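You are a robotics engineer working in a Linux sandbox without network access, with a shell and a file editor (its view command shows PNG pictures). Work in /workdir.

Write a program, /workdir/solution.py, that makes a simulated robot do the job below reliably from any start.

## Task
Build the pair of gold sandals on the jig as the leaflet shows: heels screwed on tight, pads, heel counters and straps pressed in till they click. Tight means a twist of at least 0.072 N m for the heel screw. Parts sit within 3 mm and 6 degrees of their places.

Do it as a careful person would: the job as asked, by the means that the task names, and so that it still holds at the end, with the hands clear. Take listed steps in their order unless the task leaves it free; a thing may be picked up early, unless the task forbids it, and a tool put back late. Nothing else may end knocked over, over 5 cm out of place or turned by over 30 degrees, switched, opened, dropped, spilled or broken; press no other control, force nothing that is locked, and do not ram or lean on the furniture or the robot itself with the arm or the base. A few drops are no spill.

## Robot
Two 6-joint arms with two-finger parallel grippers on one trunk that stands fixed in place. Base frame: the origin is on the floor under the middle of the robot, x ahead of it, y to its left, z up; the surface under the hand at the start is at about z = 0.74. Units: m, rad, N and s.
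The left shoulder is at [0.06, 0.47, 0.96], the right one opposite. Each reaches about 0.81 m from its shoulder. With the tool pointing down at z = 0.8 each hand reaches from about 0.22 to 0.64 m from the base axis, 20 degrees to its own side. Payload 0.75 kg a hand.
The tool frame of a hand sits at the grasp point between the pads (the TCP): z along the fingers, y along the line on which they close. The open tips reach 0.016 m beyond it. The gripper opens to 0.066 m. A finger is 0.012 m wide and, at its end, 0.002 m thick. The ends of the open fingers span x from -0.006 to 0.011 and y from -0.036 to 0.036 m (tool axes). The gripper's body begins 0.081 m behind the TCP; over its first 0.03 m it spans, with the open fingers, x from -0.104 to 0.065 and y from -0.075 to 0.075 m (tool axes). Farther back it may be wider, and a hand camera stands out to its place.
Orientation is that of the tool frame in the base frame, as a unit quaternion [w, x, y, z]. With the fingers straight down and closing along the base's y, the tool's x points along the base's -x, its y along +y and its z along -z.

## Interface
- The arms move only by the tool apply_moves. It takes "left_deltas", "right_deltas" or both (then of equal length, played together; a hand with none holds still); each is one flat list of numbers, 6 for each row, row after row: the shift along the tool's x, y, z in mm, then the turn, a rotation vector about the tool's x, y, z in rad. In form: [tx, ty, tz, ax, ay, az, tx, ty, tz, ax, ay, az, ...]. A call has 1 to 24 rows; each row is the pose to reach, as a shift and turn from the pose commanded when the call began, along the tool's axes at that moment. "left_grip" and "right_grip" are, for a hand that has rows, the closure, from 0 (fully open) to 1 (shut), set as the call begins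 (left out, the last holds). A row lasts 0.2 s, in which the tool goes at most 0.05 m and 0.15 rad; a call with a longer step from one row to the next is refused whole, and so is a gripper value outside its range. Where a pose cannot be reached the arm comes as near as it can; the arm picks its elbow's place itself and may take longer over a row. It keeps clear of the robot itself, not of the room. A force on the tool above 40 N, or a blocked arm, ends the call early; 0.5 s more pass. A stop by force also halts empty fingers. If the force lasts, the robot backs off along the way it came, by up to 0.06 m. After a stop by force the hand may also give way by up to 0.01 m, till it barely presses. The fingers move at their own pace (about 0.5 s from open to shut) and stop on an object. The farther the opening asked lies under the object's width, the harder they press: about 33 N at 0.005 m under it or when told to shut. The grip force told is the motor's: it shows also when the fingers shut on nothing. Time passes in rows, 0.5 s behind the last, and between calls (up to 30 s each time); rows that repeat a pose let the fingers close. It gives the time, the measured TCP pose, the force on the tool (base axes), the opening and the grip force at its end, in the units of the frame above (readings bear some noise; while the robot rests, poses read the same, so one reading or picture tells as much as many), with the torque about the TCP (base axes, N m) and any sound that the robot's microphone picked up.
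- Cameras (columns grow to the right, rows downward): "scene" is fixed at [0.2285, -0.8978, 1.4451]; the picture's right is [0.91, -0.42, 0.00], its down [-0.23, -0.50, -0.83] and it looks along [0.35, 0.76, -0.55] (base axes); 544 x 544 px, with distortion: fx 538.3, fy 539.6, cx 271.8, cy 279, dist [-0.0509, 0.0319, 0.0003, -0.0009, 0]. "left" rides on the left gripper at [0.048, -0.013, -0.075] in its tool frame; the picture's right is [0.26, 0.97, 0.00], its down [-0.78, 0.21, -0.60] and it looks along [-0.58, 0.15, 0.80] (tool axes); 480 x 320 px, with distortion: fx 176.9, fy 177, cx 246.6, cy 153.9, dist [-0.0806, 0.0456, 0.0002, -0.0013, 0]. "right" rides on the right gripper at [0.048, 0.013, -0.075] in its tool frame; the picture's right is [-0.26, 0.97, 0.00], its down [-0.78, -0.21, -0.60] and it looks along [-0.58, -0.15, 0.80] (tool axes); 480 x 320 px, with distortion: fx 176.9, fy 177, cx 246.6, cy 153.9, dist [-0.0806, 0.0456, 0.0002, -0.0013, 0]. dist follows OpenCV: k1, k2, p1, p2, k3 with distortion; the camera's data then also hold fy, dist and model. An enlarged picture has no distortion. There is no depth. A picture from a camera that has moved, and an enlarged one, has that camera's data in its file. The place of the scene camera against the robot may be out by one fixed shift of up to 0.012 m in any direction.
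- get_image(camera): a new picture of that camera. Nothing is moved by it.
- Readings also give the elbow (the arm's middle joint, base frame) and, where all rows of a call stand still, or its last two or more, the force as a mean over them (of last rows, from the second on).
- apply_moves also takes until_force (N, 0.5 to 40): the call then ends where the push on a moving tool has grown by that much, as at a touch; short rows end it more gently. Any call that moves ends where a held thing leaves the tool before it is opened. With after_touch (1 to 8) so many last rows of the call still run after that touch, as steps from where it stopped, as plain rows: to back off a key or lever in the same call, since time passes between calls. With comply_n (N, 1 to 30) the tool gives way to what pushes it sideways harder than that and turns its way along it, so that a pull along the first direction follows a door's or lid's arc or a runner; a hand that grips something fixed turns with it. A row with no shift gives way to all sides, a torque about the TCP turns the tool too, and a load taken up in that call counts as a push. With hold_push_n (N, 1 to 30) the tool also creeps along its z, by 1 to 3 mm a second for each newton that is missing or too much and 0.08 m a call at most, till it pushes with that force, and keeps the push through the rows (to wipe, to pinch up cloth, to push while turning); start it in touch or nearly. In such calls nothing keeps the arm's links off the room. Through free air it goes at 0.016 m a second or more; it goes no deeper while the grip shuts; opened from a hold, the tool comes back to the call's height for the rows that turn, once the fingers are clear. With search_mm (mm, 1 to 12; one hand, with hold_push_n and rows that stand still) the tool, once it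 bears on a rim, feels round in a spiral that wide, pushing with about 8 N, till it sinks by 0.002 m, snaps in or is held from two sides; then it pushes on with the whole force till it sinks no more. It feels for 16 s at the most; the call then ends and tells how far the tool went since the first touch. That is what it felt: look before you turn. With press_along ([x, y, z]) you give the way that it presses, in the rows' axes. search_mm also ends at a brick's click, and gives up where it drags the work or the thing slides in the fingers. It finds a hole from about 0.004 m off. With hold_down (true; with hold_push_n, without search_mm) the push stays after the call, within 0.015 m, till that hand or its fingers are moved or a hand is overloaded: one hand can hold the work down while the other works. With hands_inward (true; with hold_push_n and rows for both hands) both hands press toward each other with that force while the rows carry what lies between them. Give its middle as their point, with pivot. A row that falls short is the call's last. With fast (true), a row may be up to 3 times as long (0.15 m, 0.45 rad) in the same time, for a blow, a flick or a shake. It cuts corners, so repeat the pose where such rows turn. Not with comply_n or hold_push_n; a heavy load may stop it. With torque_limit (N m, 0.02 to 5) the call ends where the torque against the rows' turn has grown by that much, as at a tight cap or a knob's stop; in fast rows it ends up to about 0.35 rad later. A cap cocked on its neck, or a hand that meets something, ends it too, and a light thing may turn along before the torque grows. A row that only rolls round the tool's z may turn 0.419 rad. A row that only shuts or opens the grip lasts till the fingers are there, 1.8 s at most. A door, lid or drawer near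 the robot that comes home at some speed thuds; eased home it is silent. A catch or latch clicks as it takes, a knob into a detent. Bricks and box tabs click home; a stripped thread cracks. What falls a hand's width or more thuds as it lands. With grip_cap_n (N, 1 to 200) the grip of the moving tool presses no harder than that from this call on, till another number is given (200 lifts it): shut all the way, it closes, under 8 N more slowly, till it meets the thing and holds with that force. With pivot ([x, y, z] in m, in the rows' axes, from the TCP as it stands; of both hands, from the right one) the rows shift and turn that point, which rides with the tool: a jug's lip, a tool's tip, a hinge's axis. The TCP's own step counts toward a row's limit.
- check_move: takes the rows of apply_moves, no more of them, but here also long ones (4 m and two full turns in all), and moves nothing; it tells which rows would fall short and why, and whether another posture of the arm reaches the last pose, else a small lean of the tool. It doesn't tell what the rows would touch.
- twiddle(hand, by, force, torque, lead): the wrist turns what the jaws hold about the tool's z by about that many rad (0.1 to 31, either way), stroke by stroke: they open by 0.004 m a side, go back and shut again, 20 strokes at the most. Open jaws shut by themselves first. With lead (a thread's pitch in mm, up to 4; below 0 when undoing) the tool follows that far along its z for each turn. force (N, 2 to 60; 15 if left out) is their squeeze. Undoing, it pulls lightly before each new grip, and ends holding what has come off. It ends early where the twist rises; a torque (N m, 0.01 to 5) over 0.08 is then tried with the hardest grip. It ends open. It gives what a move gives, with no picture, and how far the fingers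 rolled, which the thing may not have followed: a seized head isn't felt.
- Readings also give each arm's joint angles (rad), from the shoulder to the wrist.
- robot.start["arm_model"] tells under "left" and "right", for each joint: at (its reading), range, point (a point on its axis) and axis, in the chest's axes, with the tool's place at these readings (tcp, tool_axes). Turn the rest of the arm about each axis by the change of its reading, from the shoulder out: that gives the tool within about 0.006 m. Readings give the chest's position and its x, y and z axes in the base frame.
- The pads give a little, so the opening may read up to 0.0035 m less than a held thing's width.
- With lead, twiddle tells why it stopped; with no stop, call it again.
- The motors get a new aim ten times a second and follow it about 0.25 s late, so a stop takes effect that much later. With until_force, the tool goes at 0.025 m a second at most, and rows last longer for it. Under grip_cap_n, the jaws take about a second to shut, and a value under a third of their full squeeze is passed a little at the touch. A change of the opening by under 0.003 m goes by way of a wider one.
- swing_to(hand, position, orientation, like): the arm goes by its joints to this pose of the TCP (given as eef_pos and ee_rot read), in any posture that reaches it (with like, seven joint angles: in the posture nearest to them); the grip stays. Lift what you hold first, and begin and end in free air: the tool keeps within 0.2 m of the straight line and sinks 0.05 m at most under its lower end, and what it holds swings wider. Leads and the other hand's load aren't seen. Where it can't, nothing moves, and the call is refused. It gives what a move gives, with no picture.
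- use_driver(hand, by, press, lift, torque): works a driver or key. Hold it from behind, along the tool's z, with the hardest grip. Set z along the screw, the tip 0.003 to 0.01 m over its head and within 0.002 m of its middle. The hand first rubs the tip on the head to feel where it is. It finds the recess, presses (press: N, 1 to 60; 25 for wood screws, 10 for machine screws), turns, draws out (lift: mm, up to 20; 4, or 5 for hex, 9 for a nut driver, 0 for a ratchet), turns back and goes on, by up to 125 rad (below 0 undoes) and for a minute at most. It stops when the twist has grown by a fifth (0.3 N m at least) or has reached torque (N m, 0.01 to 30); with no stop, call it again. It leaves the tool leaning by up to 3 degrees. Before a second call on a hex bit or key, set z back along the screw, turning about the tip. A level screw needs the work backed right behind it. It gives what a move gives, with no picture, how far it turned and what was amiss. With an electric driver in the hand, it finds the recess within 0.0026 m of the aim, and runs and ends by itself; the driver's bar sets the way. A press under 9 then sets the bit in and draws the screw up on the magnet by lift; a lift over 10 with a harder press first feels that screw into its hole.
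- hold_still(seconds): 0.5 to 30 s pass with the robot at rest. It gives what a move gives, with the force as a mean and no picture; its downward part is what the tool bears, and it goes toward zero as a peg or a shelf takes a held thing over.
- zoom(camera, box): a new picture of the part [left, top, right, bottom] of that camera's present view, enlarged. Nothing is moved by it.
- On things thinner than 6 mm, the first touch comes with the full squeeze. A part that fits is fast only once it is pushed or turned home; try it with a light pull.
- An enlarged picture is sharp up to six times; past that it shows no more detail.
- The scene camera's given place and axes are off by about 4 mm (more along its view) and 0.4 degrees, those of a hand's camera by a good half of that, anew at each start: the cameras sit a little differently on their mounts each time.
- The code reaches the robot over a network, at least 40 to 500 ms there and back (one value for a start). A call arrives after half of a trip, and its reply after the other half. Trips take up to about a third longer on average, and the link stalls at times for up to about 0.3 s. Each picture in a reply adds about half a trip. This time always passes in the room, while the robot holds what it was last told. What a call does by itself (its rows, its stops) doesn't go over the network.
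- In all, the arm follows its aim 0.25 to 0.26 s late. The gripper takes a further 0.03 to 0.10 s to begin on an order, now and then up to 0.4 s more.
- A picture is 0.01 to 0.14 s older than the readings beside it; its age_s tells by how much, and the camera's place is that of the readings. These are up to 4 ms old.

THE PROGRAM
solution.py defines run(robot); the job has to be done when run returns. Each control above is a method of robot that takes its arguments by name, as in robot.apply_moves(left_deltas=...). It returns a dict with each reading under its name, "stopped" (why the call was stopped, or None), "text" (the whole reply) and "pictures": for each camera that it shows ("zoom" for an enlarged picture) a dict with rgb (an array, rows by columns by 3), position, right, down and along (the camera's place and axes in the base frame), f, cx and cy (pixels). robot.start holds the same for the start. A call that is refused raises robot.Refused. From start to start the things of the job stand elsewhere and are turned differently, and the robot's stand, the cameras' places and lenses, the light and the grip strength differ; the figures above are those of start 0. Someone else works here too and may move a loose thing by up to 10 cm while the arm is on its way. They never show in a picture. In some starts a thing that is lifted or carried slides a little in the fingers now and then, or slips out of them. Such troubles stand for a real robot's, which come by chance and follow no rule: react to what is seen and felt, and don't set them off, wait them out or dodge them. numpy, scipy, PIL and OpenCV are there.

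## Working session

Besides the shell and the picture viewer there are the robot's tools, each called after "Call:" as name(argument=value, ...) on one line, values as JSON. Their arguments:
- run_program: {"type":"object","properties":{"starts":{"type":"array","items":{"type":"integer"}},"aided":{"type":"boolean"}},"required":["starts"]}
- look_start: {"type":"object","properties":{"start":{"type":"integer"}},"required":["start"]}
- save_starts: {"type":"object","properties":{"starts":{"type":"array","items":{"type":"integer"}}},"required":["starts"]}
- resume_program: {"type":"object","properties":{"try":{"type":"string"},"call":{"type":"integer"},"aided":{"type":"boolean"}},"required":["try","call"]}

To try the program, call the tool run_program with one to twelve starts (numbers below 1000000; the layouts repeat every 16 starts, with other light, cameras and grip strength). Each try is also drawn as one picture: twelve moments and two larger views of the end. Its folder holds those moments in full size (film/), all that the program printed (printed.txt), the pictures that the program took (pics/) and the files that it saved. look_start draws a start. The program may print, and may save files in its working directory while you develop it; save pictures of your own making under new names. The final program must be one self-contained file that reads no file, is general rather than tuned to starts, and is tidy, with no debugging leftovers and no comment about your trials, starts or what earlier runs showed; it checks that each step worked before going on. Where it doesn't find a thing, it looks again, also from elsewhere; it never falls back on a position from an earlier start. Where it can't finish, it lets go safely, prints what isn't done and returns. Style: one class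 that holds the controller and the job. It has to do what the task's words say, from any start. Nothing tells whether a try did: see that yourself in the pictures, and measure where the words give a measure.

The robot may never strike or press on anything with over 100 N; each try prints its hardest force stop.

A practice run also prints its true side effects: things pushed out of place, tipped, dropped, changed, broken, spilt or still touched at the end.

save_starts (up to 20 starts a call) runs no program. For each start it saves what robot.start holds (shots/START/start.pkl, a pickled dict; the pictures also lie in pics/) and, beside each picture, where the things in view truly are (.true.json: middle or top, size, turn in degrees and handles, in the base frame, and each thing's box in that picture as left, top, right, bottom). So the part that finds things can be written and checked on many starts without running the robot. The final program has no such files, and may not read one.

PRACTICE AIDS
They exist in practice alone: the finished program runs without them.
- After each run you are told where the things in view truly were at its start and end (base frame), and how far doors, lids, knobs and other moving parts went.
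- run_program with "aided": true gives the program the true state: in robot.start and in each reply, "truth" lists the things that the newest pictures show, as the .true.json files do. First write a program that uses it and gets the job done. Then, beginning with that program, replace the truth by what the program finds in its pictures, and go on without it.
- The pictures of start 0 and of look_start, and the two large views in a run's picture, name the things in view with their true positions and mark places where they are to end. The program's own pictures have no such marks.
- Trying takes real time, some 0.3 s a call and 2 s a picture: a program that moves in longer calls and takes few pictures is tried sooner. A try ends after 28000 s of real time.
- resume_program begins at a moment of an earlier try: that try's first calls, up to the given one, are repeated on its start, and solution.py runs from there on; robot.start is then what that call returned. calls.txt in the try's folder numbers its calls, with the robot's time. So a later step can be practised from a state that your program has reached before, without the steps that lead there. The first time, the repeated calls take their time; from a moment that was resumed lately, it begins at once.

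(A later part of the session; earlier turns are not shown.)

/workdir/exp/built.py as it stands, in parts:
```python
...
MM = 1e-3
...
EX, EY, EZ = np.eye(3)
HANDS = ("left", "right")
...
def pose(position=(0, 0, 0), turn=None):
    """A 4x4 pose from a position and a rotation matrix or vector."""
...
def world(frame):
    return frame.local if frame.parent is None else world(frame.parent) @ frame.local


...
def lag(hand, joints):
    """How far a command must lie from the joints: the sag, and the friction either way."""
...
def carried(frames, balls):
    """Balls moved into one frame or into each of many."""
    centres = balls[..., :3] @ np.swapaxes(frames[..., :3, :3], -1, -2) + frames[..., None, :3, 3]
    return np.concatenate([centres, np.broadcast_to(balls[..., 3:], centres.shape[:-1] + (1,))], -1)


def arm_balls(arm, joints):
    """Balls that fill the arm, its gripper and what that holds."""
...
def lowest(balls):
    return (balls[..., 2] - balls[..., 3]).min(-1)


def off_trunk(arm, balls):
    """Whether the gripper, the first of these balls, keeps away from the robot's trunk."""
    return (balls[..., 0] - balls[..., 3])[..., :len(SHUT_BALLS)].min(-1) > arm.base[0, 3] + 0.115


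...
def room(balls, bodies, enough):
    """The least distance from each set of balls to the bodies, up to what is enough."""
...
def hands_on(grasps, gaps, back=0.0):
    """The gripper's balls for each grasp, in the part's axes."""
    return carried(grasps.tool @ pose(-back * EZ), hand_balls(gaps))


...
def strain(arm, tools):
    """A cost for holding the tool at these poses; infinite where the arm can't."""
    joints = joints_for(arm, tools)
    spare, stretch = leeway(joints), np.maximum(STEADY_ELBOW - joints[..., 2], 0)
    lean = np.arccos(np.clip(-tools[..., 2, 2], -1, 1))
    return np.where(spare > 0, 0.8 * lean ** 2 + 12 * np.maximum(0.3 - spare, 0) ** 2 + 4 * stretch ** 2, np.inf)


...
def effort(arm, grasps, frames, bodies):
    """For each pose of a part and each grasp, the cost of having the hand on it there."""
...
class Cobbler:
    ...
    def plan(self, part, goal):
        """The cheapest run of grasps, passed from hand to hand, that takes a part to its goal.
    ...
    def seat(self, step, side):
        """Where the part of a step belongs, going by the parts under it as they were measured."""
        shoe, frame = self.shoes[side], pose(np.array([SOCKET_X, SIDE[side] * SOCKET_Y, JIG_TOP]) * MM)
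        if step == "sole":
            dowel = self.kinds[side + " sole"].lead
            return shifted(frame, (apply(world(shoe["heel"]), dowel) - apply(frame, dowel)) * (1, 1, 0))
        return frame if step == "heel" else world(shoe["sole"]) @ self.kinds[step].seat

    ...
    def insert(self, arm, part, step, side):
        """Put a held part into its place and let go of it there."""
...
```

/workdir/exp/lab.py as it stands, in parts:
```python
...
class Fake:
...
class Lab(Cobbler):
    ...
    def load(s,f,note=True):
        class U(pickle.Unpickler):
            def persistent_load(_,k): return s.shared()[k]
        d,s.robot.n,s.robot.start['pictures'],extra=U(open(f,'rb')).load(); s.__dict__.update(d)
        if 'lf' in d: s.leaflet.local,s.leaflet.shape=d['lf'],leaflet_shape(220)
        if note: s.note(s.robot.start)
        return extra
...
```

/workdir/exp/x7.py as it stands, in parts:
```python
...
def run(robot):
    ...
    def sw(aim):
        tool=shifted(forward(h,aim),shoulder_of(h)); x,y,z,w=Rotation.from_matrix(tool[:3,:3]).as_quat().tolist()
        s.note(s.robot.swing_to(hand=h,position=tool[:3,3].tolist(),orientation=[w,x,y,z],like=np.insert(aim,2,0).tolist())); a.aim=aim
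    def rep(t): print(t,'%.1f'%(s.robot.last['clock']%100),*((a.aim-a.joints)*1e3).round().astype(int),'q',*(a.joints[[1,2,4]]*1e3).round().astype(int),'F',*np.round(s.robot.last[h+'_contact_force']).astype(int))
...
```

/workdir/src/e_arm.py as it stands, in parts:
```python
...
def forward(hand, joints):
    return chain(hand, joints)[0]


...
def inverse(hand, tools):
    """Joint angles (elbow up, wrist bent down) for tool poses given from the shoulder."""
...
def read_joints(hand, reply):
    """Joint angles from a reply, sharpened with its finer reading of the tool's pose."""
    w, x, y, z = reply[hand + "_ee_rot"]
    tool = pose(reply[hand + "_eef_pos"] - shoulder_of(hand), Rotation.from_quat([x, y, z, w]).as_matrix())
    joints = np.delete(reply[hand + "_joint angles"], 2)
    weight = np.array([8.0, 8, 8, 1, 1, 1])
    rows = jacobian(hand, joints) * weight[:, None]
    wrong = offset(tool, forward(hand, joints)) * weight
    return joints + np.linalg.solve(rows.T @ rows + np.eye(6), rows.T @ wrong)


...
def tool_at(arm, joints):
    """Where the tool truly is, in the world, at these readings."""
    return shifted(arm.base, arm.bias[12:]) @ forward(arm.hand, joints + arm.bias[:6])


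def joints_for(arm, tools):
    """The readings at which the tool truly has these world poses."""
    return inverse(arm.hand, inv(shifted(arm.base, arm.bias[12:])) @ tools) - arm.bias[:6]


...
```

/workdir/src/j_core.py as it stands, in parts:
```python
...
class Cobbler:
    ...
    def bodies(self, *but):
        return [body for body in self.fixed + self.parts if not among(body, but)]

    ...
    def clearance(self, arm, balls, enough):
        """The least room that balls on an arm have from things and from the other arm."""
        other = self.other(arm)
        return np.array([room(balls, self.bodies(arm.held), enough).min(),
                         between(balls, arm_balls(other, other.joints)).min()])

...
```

```bash
cd /workdir; cat > /tmp/t.py <<'EOF'
import sys; sys.path.insert(0,'/workdir/exp')
from lab import *
np.set_printoptions(precision=3)
s=Lab(Fake(12)); s.load('runs/043_start12/ck_556.pkl',False)
for p in s.parts:
    if p.kind.name=='screw':
        g=p.kind.grasps; print(world(p)[:3,2:].T)
        for h,a in s.arms.items():
            c=effort(a,g,world(p)[None],s.bodies(p))[0]; st=strain(a,world(p)@g.tool)
            b=carried(world(p),hands_on(g,g.opening)); r=room(b+(0,0,0,.15)*b,s.bodies(p),.006)
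            print(h,(c<99).sum(),(st<99).sum(),np.sort(r[st<99])[-3:]*1e3)
s=Lab(Fake(7)); s.load('runs/043_start7/ck_1378.pkl',False); L,R=s.arms.values(); p=L.held
c,run=s.plan(p,s.seat('bow','left')); T=world(p)@run[1][1].tool[0]@pose(-.045*EZ); q=joints_for(R,T); print(L.joints,R.joints,q,T,tool_at(L,L.joints))
print(s.clearance(R,arm_balls(R,q),.025),s.clearance(R,arm_balls(R,R.joints),.025),lowest(arm_balls(R,q)),lowest(arm_balls(R,R.joints)),off_trunk(R,arm_balls(R,q)),off_trunk(R,arm_balls(R,R.joints)))
EOF
python /tmp/t.py
```

```text
[[-0.581  0.42  -0.697]
 [-0.051  0.052  0.027]]
left 0 485 [-5.83  -5.416 -5.41 ]
right 0 134 [-6.44  -6.164 -5.921]
[[0.284 0.954 0.096]
 [0.064 0.501 0.003]]
left 0 576 [-0.882 -0.872 -0.867]
right 0 0 []
[0.483 0.675 1.514 1.134 1.544 2.351] [ 0.656  0.707  1.161 -0.1    1.274 -0.99 ] [ 1.302  0.538  1.584 -1.445  0.489  1.4  ] [[-0.301 -0.705  0.643 -0.117]
 [-0.484  0.693  0.534  0.18 ]
 [-0.822 -0.151 -0.549  0.18 ]
 [ 0.     0.     0.     1.   ]] [[ 0.701 -0.357 -0.618 -0.082]
 [-0.7   -0.174 -0.693  0.218]
 [ 0.14   0.918 -0.371  0.169]
 [ 0.     0.     0.     1.   ]]
[0.018 0.033] [0.025 0.172] 0.1618449023068435 0.10631810625545551 False True
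```

```bash
cd /workdir; cat > /tmp/t.py <<'EOF'
import sys; sys.path.insert(0,'/workdir/exp')
from lab import *
D=[]
for S in (3,4,7,10,12,13,17,22):
    L=pickle.load(open(f'runs/043_start{S}/log.pkl','rb')); T={}
    for n,k,arg,r in L:
        if k=='swing_to': T[arg['hand']]=forward(arg['hand'],np.delete(arg['like'],2))
        for h in HANDS:
            if h+'_deltas' in arg and h in T:
                if r['stopped']: T.pop(h); continue
                d=np.array(arg[h+'_deltas'][-6:]); T[h]=T[h]@pose(d[:3]*MM,d[3:]); q=read_joints(h,r); aim=inverse(h,T[h]); m=len(arg[h+'_deltas'])//6
                if 5<m<24 and np.abs(d[:3]).max()>5: D.append(np.r_[aim[2],(aim-q-lag(h,q)[0])*1e3,S,n,h=='left',r[h+'_joint angles'][2]])
D=np.array(D); np.set_printoptions(precision=1,linewidth=200)
for lo,hi in zip((.3,.55,.65,.75,.85,1,1.2,1.5,2),(.55,.65,.75,.85,1,1.2,1.5,2,3)):
    X=D[(D[:,0]>lo)&(D[:,0]<hi)]; print(lo,len(X),np.median(X[:,1:7],0),np.subtract(*np.percentile(X[:,1:7],(84,16),0))/2,np.abs(X[:,-1]).max())
X=D[D[:,0]<.8]
for S in (3,4,7,10,12,13,17,22):
    for h in (0,1):
        Y=X[(X[:,7]==S)&(X[:,9]==h)]
        if len(Y)>3: print(S,h,(Y[:,3]*.303*np.sin((Y[:,0]-.196)/2))[:25])
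EOF
python /tmp/t.py
```

```text
0.3 14 [-0.5  0.6  1.7  1.1 -1.7  1.9] [ 1.3  8.9 16.4  3.9  7.   3.1] 0.0
0.55 23 [ 0.2 -0.3 -2.1  1.2  0.5  1.2] [ 1.2  4.9 10.3  4.9  6.7  3. ] 0.0
0.65 54 [ 0.2  0.2 -0.6  0.5 -0.4  1.1] [ 2.   6.  10.7  4.5  5.8  2.1] 0.0
0.75 56 [ 0.4 -0.4  1.5 -1.9 -1.1  1.4] [1.5 4.4 7.7 4.3 4.5 3. ] 0.0
0.85 162 [ 0.3 -0.5  2.4  0.4 -1.6  0.7] [1.6 4.7 7.3 4.2 4.6 3. ] 0.0
1 263 [ 0.3  0.7 -0.5  0.7  0.4  1. ] [1.6 3.5 4.7 4.  3.8 2.9] 0.0
1.2 327 [ 0.2 -0.7  1.2  1.1 -0.5  0.8] [1.6 3.5 4.8 3.9 3.1 3.2] 0.0
1.5 598 [ 0.2 -0.9  0.5  0.8  0.1  0.6] [2.3 3.4 4.  3.8 3.  3.9] 0.0
2 284 [ 0.3 -1.1  0.8  1.5  0.  -0.1] [2.2 2.9 3.2 4.2 3.3 5.3] 0.0
3 0 [ 0.8  0.8 -0.8 -1.2 -0.7 -1.2  0.2 -0.8 -0.7 -0.1 -0.9]
3 1 [ 0.5  0.   0.2  0.1  0.4 -1.6  0.3 -0.2 -0.7 -0.7 -1.6 -1.4 -0.7 -0.5 -0.5 -0.5  0.3 -1.2 -0.3  0.2  0.2  0.4]
4 1 [-0.5 -0.6  0.7 -0.1  0.  -0.5  0.5  0.3  0.4  0.3 -0.2  0.9 -0.1]
7 1 [ 2.4  0.2 -0.3 -0.8  0.8  0.2  1.1  0.2]
10 1 [ 0.8 -0.3 -0.4 -1.1 -1.7 -0.9 -0.6]
12 0 [-0.1  0.2  0.8  0.8  0.   0.7  0.3 -0.4 -0.7  0.6  2.4]
12 1 [-1.3 -0.3  0.9  0.6  0.9 -0.4 -0.1 -0.4]
13 1 [ 0.   1.   0.1 -0.7  0.8  0.6 -0.3 -0.4]
17 1 [-0.5 -0.1 -1.1 -0.5  0.2 -0.1]
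22 1 [ 0.4  1.1  0.3 -0.3 -1.7]
```

```bash
cd /workdir && wc -l src/* && ls
```

```text
      0 src/__pycache__
     78 src/a_geom.py
    165 src/b_mesh.py
    193 src/c_models.py
    264 src/d_vision.py
    144 src/e_arm.py
    296 src/f_plan.py
    215 src/g_find.py
    298 src/j_core.py
    242 src/k_see.py
     90 src/l_choose.py
    365 src/m_handle.py
   2350 totalwc: src/__pycache__: Is a directory
```

```bash
cd /workdir && cat src/j_core.py
```

```text
# ---------------------------------------------------------------- the controller and the job

PARKED = np.array([-0.3, -0.3, 1.6, 0, 1.75, 0])
TABLE_HEIGHT = 0.74
CRUISING = 0.08
BENCH = ((-0.205, -0.56), (0.42, 0.64))
STEPS = ("heel", "sole", "screw", "pad", "counter", "wide", "bow")
CLICKING = STEPS[3:]
SPECKS = {"screw": 0.004, "pad": 0.014}
# The share of a part's outline that has to be found where it is expected, and where it is not.
SEEN, RECOGNISED = 0.55, 0.68
# How far a part may be out, level and in height (mm), in lean and in turn (degrees); for parts
# that click, after the click and before it.
FITS = {"heel": (1.5, 1.2, 2, 2.5), "sole": (2.6, 1.5, 1.5, 2), "screw": (1.8, 8, 12, 180),
        True: (3, 3, 6, 6), False: (2.5, 5, 12, 5)}
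# The point between the fingertips that goes onto a screw, and half a stroke of the wrist.
SPINDLE, STROKE = np.array([0.8, 0, 16.2]) * MM, 2.7
# How far a screw sinks for each radian, and by how many it has to be turned till it is down.
THREAD, RUN_DOWN = 0.8 * MM / (2 * math.pi), 37.0
# Where the left camera looks on its round (x, y), and from where (azimuth, height).
TOUR = ((0, 0.28, 3.14, 1.2), (-0.1, 0.13, 2.2, 1.0), (0, 0, 2.0, 0.6), (-0.12, 0.1, 0.8, 1.1),
        (0.12, 0.3, 1.7, 1.0), (-0.08, 0.38, 0, 1.2), (0, 0.46, -1.5, 1.0), (0.2, 0.42, -2.5, 0.9),
        (0.17, 0.38, 2.6, 1.2))


def make_arm(hand):
    return Record(hand=hand, base=pose(shoulder_of(hand)), bias=np.zeros(15), sightings=[],
                  joints=None, aim=None, aim_known=False, slack=np.zeros((2, 6)),
                  gap=WIDEST, opening=WIDEST, squeeze=0.0, twist=0.0, held=None, spinning=False)


def make_kind(name, shape, fold, seat, lead, entry, proud=0.0, side=1, top=None):
    """A kind of part, with its grasps and the turns that leave it looking the same.

    In mm: its seat on the shoe, the point of it that goes in first, how far above the seat that
    point enters, how far above the seat the part is let go, and the height at which it is pressed.
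    """
    grasps, lead = grasps_for(skinned(shape), pinches(name.split()[-1], side)), np.array(lead) * MM
    return Record(name=name, shape=shape, grasps=grasps, presses=pokes(top) if top else grasps[central(grasps, lead)],
                  turns=np.array([pose(turn=EZ * angle) for angle in around(fold)]),
                  seat=pose(np.array(seat) * MM), lead=lead, entry=entry * MM, proud=proud * MM)


def make_kinds():
    kinds = [make_kind("heel", heel_shape(), 1, (0, 0, 0), (0, 0, 0), 5.8),
             make_kind("screw", screw_shape(), 24, (0, 0, SEAT_TOP), (0, 0, -15), 15, 5.5),
             make_kind("pad", pad_shape(), 24, (0, 0, SEAT_TOP + 0.6), (0, 0, 0), 3.5, top=5.4),
             make_kind("counter", counter_shape(), 1, (0, 0, SEAT_TOP), (7, 0, -6), 6.4),
             make_kind("wide", strap_shape("wide"), 2, (124, 0, 8.3), (0, 0, -6), 6.4, top=41.6),
             make_kind("bow", strap_shape("bow"), 2, (168, 0, TOE_TOP), (0, 0, -6), 6.4, top=34.5)]
    kinds += [make_kind(hand + " sole", sole_shape(SIDE[hand]), 1, (0, 0, 0), (14, 0, HEEL_TOP), 5, 0, SIDE[hand])
              for hand in HANDS]
    return {kind.name: kind for kind in kinds}


def rolled(arm):
    """How far the last joint is commanded to be turned, clockwise as seen from the hand."""
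    return -SIDE[arm.hand] * arm.aim[5]


def middle_of(part):
    return apply(world(part), part.shape.middle)


class Cobbler:
    """Builds the pair of sandals."""

    def __init__(self, robot):
        self.robot = robot
        self.arms = {hand: make_arm(hand) for hand in HANDS}
        self.kinds = make_kinds()
        self.table = node(np.eye(4), shape=table_shape())
        self.board = node(np.eye(4), shape=board_shape())
        self.jig = node(np.eye(4), shape=jig_shape())
        self.driver = node(pose((0.102, -0.378, 0.015), -86.5 * DEG * EY), shape=driver_shape())
        self.leaflet = node(pose((0.18, 0, 0), EY * LEAFLET_LEAN), shape=leaflet_shape(300))
        self.fixed = [self.table, self.board, self.jig, self.driver, self.leaflet]
        self.limbs = Record(fingers=[finger_shape(side) for side in (1, -1)], palm=palm_shape(),
                            lens=lens_shape(), link=link_shape())
        self.parts = []
        for hand in HANDS:
            self.add_part(hand + " sole", pose(np.array([-76, 180 * SIDE[hand], MAT_TOP]) * MM))
            self.add_part("pad", pose(np.array([-125, 285 * SIDE[hand], 17.7]) * MM))
        self.shoes = {side: {} for side in HANDS}
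        self.clicks = self.pops = 0
        self.note(robot.start)
        for arm in self.arms.values():
            arm.aim = arm.joints + lag(arm.hand, arm.joints)[0]

    def add_part(self, name, frame):
        kind = self.kinds[name]
        self.parts.append(node(frame, shape=kind.shape, kind=kind, fast=False, in_doubt=False, missed=[],
                               turned=0.0))
        return self.parts[-1]

    def bodies(self, *but):
        return [body for body in self.fixed + self.parts if not among(body, but)]

    def other(self, arm):
        return self.arms[OTHER[arm.hand]]

    # ------------------------------------------------------------ moving

    def note(self, reply):
        """Take in the readings of a reply."""
        for arm in self.arms.values():
            arm.joints, arm.gap = read_joints(arm.hand, reply), reply[arm.hand + "_finger_gap"]
            arm.squeeze = reply[arm.hand + "_finger_force"]
            arm.twist = -np.dot(reply[arm.hand + "_moment"], forward(arm.hand, arm.joints)[:3, 2])
            if arm.held is not None:
                arm.held.parent.local = tool_at(arm, arm.joints)
        heard = " ".join(line for line in reply["text"].splitlines() if line.startswith("heard"))
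        self.clicks += "snap" in heard
        self.pops += "pop" in heard
        return reply

    def send(self, arm, aims, gap=None):
        """Command a run of joint angles, one for each row."""
        poses = [forward(arm.hand, arm.aim)]
        for before, aim in zip([arm.aim] + list(aims), aims):
            shift, turn = apart(forward(arm.hand, aim), poses[-1])
            cuts = int(max(shift / 0.047, turn / 0.142)) + 1
            poses += [forward(arm.hand, joints) for joints in np.linspace(before, aim, cuts + 1)[1:]]
        for first in range(0, len(poses) - 1, 24):
            self.play(arm, inv(poses[first]) @ poses[first + 1:first + 25], gap)
        arm.aim = aims[-1]

    def play(self, arm, rows, gap):
        """One call of rows, each a pose as seen from the one commanded now."""
        order = {arm.hand + "_deltas": [float(v) for row in rows for v in (*row[:3, 3] / MM, *rotvec(row))]}
        if gap is not None:
            order[arm.hand + "_grip"] = float(np.clip(1 - gap / WIDEST, 0, 1))
        reply = self.note(self.robot.apply_moves(**order))
        if reply["stopped"] or "out of reach" in reply["text"]:
            arm.aim, arm.aim_known = arm.joints, False
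            raise RuntimeError(reply["stopped"] or "the %s arm fell short" % arm.hand)

    def roll(self, arm, by, gap=None):
        """Turn the last joint alone, clockwise as seen from the hand."""
        self.play(arm, [pose(turn=EZ * angle) for angle in np.linspace(0, by, int(abs(by) / 0.41) + 2)[1:]], gap)
        arm.aim = arm.aim - SIDE[arm.hand] * by * np.eye(6)[5]

    def swing(self, arm, joints):
        """Go by the joints through free air. This also makes the commanded pose known again."""
        aim = joints + lag(arm.hand, joints)[0]
        tool = shifted(forward(arm.hand, aim), shoulder_of(arm.hand))
        x, y, z, w = Rotation.from_matrix(tool[:3, :3]).as_quat().tolist()
        self.note(self.robot.swing_to(hand=arm.hand, position=tool[:3, 3].tolist(),
                                      orientation=[w, x, y, z], like=np.insert(aim, 2, 0).tolist()))
        arm.aim, arm.aim_known = aim, True

    def follow(self, arm, path, pace, gap=None, force=0, point=0):
        """Take the joints along a path, leading each by its sag and friction; pace is m a row.

        With a force, the tool leans down on a point all the while.
        """
        path = np.vstack([arm.joints, path])
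        tools = [forward(arm.hand, joints) for joints in path]
        strides = np.array([apart(a, b) for a, b in zip(tools, tools[1:])]) / (pace, min(8 * pace, 0.125))
        gone = np.r_[0, np.cumsum(strides.max(1) + 1e-9)]
        speeds = np.r_[0.5, np.ones(int(gone[-1])), 0.5, 0.25] if gone[-1] > 1 else np.ones(1)
        marks = np.r_[0, np.cumsum(speeds)] * gone[-1] / speeds.sum()
        rows = np.array([np.interp(marks, gone, column) for column in path.T]).T
        aims, way = [], np.zeros(6)
        for before, joints in zip(rows, rows[1:]):
            way = np.clip(way + (joints - before) / 0.0006, -1, 1)
            sag, friction = lag(arm.hand, joints)
            middle = joints + sag + arm.slack.mean(0) + (force and force * leaning(arm, joints, point))
            aims.append(middle + way * (friction + (arm.slack[1] - arm.slack[0]) / 2))
        self.send(arm, aims + [aims[-1], middle], gap)
        short, run = path[-1] - arm.joints, rows[-1] - rows[max(len(rows) - 4, 0)]
        if np.abs(short).max() < 0.03 and arm.aim_known and arm.joints[2] > STEADY_ELBOW and not force:
            for k, sign in enumerate((-1, 1)):
                arm.slack[k] += 0.35 * np.clip(short, -0.008, 0.008) * (way == sign) * (run * sign > 0.008)

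    def line(self, arm, start, goal):
        """Joints along the straight line between two tool poses."""
        step = offset(goal, start)
        count = int(np.linalg.norm(step * (1, 1, 1, 0.2, 0.2, 0.2)) / 0.008) + 2
        return joints_for(arm, np.array([nudged(start, step * k) for k in np.linspace(0, 1, count)]))

    def glide(self, arm, goal, pace=0.01, gap=None):
        self.follow(arm, self.line(arm, tool_at(arm, arm.joints), goal)[1:], pace, gap)

    def settle(self, arm, goal, within, point=TIP, tries=6):
        """Correct the tool till a point of it is within so many mm (level, height) of its goal."""
        for _ in range(tries):
            wrong = self.miss(arm, goal, point)[:3] / MM
            if np.hypot(*wrong[:2]) < within[0] and abs(wrong[2]) < within[1]:
                return
            if np.abs(wrong).max() > 4:
                self.glide(arm, goal, 0.004)
            else:
                self.follow(arm, [arm.joints + small_move(arm, self.miss(arm, goal, point), point)], 0.004)

    def nudge(self, arm, step, point):
        self.send(arm, [arm.aim + small_move(arm, step, point)])

    def miss(self, arm, goal, point):
        """The step that would take a point of the tool, and its axes, to their goal."""
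        return offset(goal @ pose(point), tool_at(arm, arm.joints) @ pose(point))

    def grip(self, arm, gap):
        self.send(arm, [arm.aim] * (3 if gap else 5), gap)

    def push(self, arm, force, point):
        """Lean down on a point of the work with so many newtons."""
        lead = force * leaning(arm, arm.joints, point)
        sag, friction = lag(arm.hand, arm.joints)
        aim = arm.joints + sag + arm.slack.mean(0) + lead + np.clip(3 * lead, -0.7 * friction, 0.7 * friction)
        self.send(arm, list(np.linspace(arm.aim, aim, 3)[1:]))

    def creep(self, arm, goal, point, gate, depth):
        """Lower the tool to a goal in small steps, keeping a point of it over its place.

        It slows down at the height of the gate, where the fit begins, and ends at the given
        height, at a click, or where it sinks no more. Gives the height that is left.
        """
        sag, friction = lag(arm.hand, arm.joints)
        way = joints_for(arm, shifted(tool_at(arm, arm.joints), -2 * MM * EZ)) - arm.joints
        lead = np.clip(way / 0.001, -1, 1) * 0.8 * (friction + (arm.slack[1] - arm.slack[0]) / 2)
        self.send(arm, list(np.linspace(arm.aim, arm.joints + sag + arm.slack.mean(0) + lead, 4)[1:]))
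        clicks, stalled, most = self.clicks, 0.0, np.repeat([1.5 * MM, 0.01], 3)
        for _ in range(45):
            wrong = self.miss(arm, goal, point)
            height = -wrong[2]
            if height < depth or self.clicks > clicks or stalled > (4.5 if height < gate + 2 * MM else 10) * MM:
                break
            step = np.clip(0.7 * wrong, -most, most) * (0.3 if height < gate - 1.5 * MM else 1)
            step[2] = -np.clip(0.3 * abs(height - gate), 0.8 * MM, 2.5 * MM)
            if 0 < height - gate < 2.5 * MM and np.hypot(*wrong[:2]) > 0.55 * MM:
                step[2] = -0.25 * MM
            self.nudge(arm, step, point)
            sunk = height + self.miss(arm, goal, point)[2]
            stalled = max(stalled - step[2] - sunk, 0) * (0.6 if sunk > 0.5 * MM else 1)
        return height

    def clearance(self, arm, balls, enough):
        """The least room that balls on an arm have from things and from the other arm."""
        other = self.other(arm)
        return np.array([room(balls, self.bodies(arm.held), enough).min(),
                         between(balls, arm_balls(other, other.joints)).min()])

    def raised(self, arm, joints, height):
        """The joints with the tool lifted to a height, and drawn in where the arm is stretched."""
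        tool = tool_at(arm, joints)
        rise = max(height - tool[2, 3], 0)
        inward = unit((arm.base[:3, 3] - tool[:3, 3]) * (1, 1, 0))
        options = joints_for(arm, np.array([shifted(tool, rise * (EZ + k * inward)) for k in (0, 0.3, 0.7)]))
        return np.clip(options[np.argmax(np.minimum(leeway(options), 0.05))], JOINT_LOW - 0.1, JOINT_HIGH + 0.1)

    def route(self, arm, goal):
        """The lowest clear path of joints to the goal, or None. Only its ends dip among the parts."""
        ends = np.array([arm_balls(arm, joints) for joints in (arm.joints, goal)])
        wanted = np.clip(self.clearance(arm, ends, 0.025) - 3 * MM, (-np.inf, 0.015), (0.02, 0.035))
        for detour, height in itertools.product((0, 0.35, 0.7, 1), (0, 0.11, 0.15, 0.2, 0.28)):
            corners = [arm.joints, self.raised(arm, arm.joints, height), self.raised(arm, goal, height), goal]
            if detour:
                corners[2:2] = [c + detour * (PARKED - c) * (1, 1, 1, 1, 1, 0) for c in corners[1:3]]
            path = np.vstack([np.linspace(a, b, 2 + int(np.abs((b - a) * (5, 5, 4, 2, 2, 1)).max() / 0.15))[1:]
                              for a, b in zip(corners, corners[1:])])
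            balls = np.array([arm_balls(arm, joints) for joints in path])
            away = np.linalg.norm(balls[:, None, 0, :2] - ends[:, 0, :2], axis=-1)
            floor = np.minimum((lowest(ends) - 0.012 + 0.7 * away).min(1), CRUISING)
            if np.all((lowest(balls) > floor) & off_trunk(arm, balls)) and np.all(self.clearance(arm, balls, 0.025) > wanted):
                return path
        return None

    def travel(self, arm, goal, gap=None):
        """Go through free air to a tool pose; an idle other arm makes way if it has to."""
        path = self.route(arm, joints_for(arm, goal))
        if path is None and self.other(arm).held is None:
            self.park(self.other(arm))
            path = self.route(arm, joints_for(arm, goal))
        if path is None:
            raise RuntimeError("no clear way for the %s arm" % arm.hand)
        self.follow(arm, path, 0.04 if arm.held is None else 0.025, gap)

    def park(self, arm):
        path = self.route(arm, PARKED) if np.abs(arm.joints - PARKED).max() > 0.05 else None
        if path is not None:
            self.follow(arm, path, 0.04)

    def approach(self, arm, before, goal, gap=None):
        """Travel to a pose from which the tool will go on to a goal; an idle other arm keeps away."""
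        other = self.other(arm)
        balls = np.array([arm_balls(arm, joints_for(arm, tool)) for tool in (before, goal)])
        if other.held is None and between(balls, arm_balls(other, other.joints)).min() < 0.045:
            self.park(other)
        self.travel(arm, before, gap)

    def back_off(self, arm, distance=0.045):
        """Draw the open fingers out along their length."""
        path = self.line(arm, tool_at(arm, arm.joints), tool_at(arm, arm.joints) @ pose(-distance * EZ))
        self.follow(arm, path[1:3], 0.004)
        self.follow(arm, path[3:], 0.015)
```

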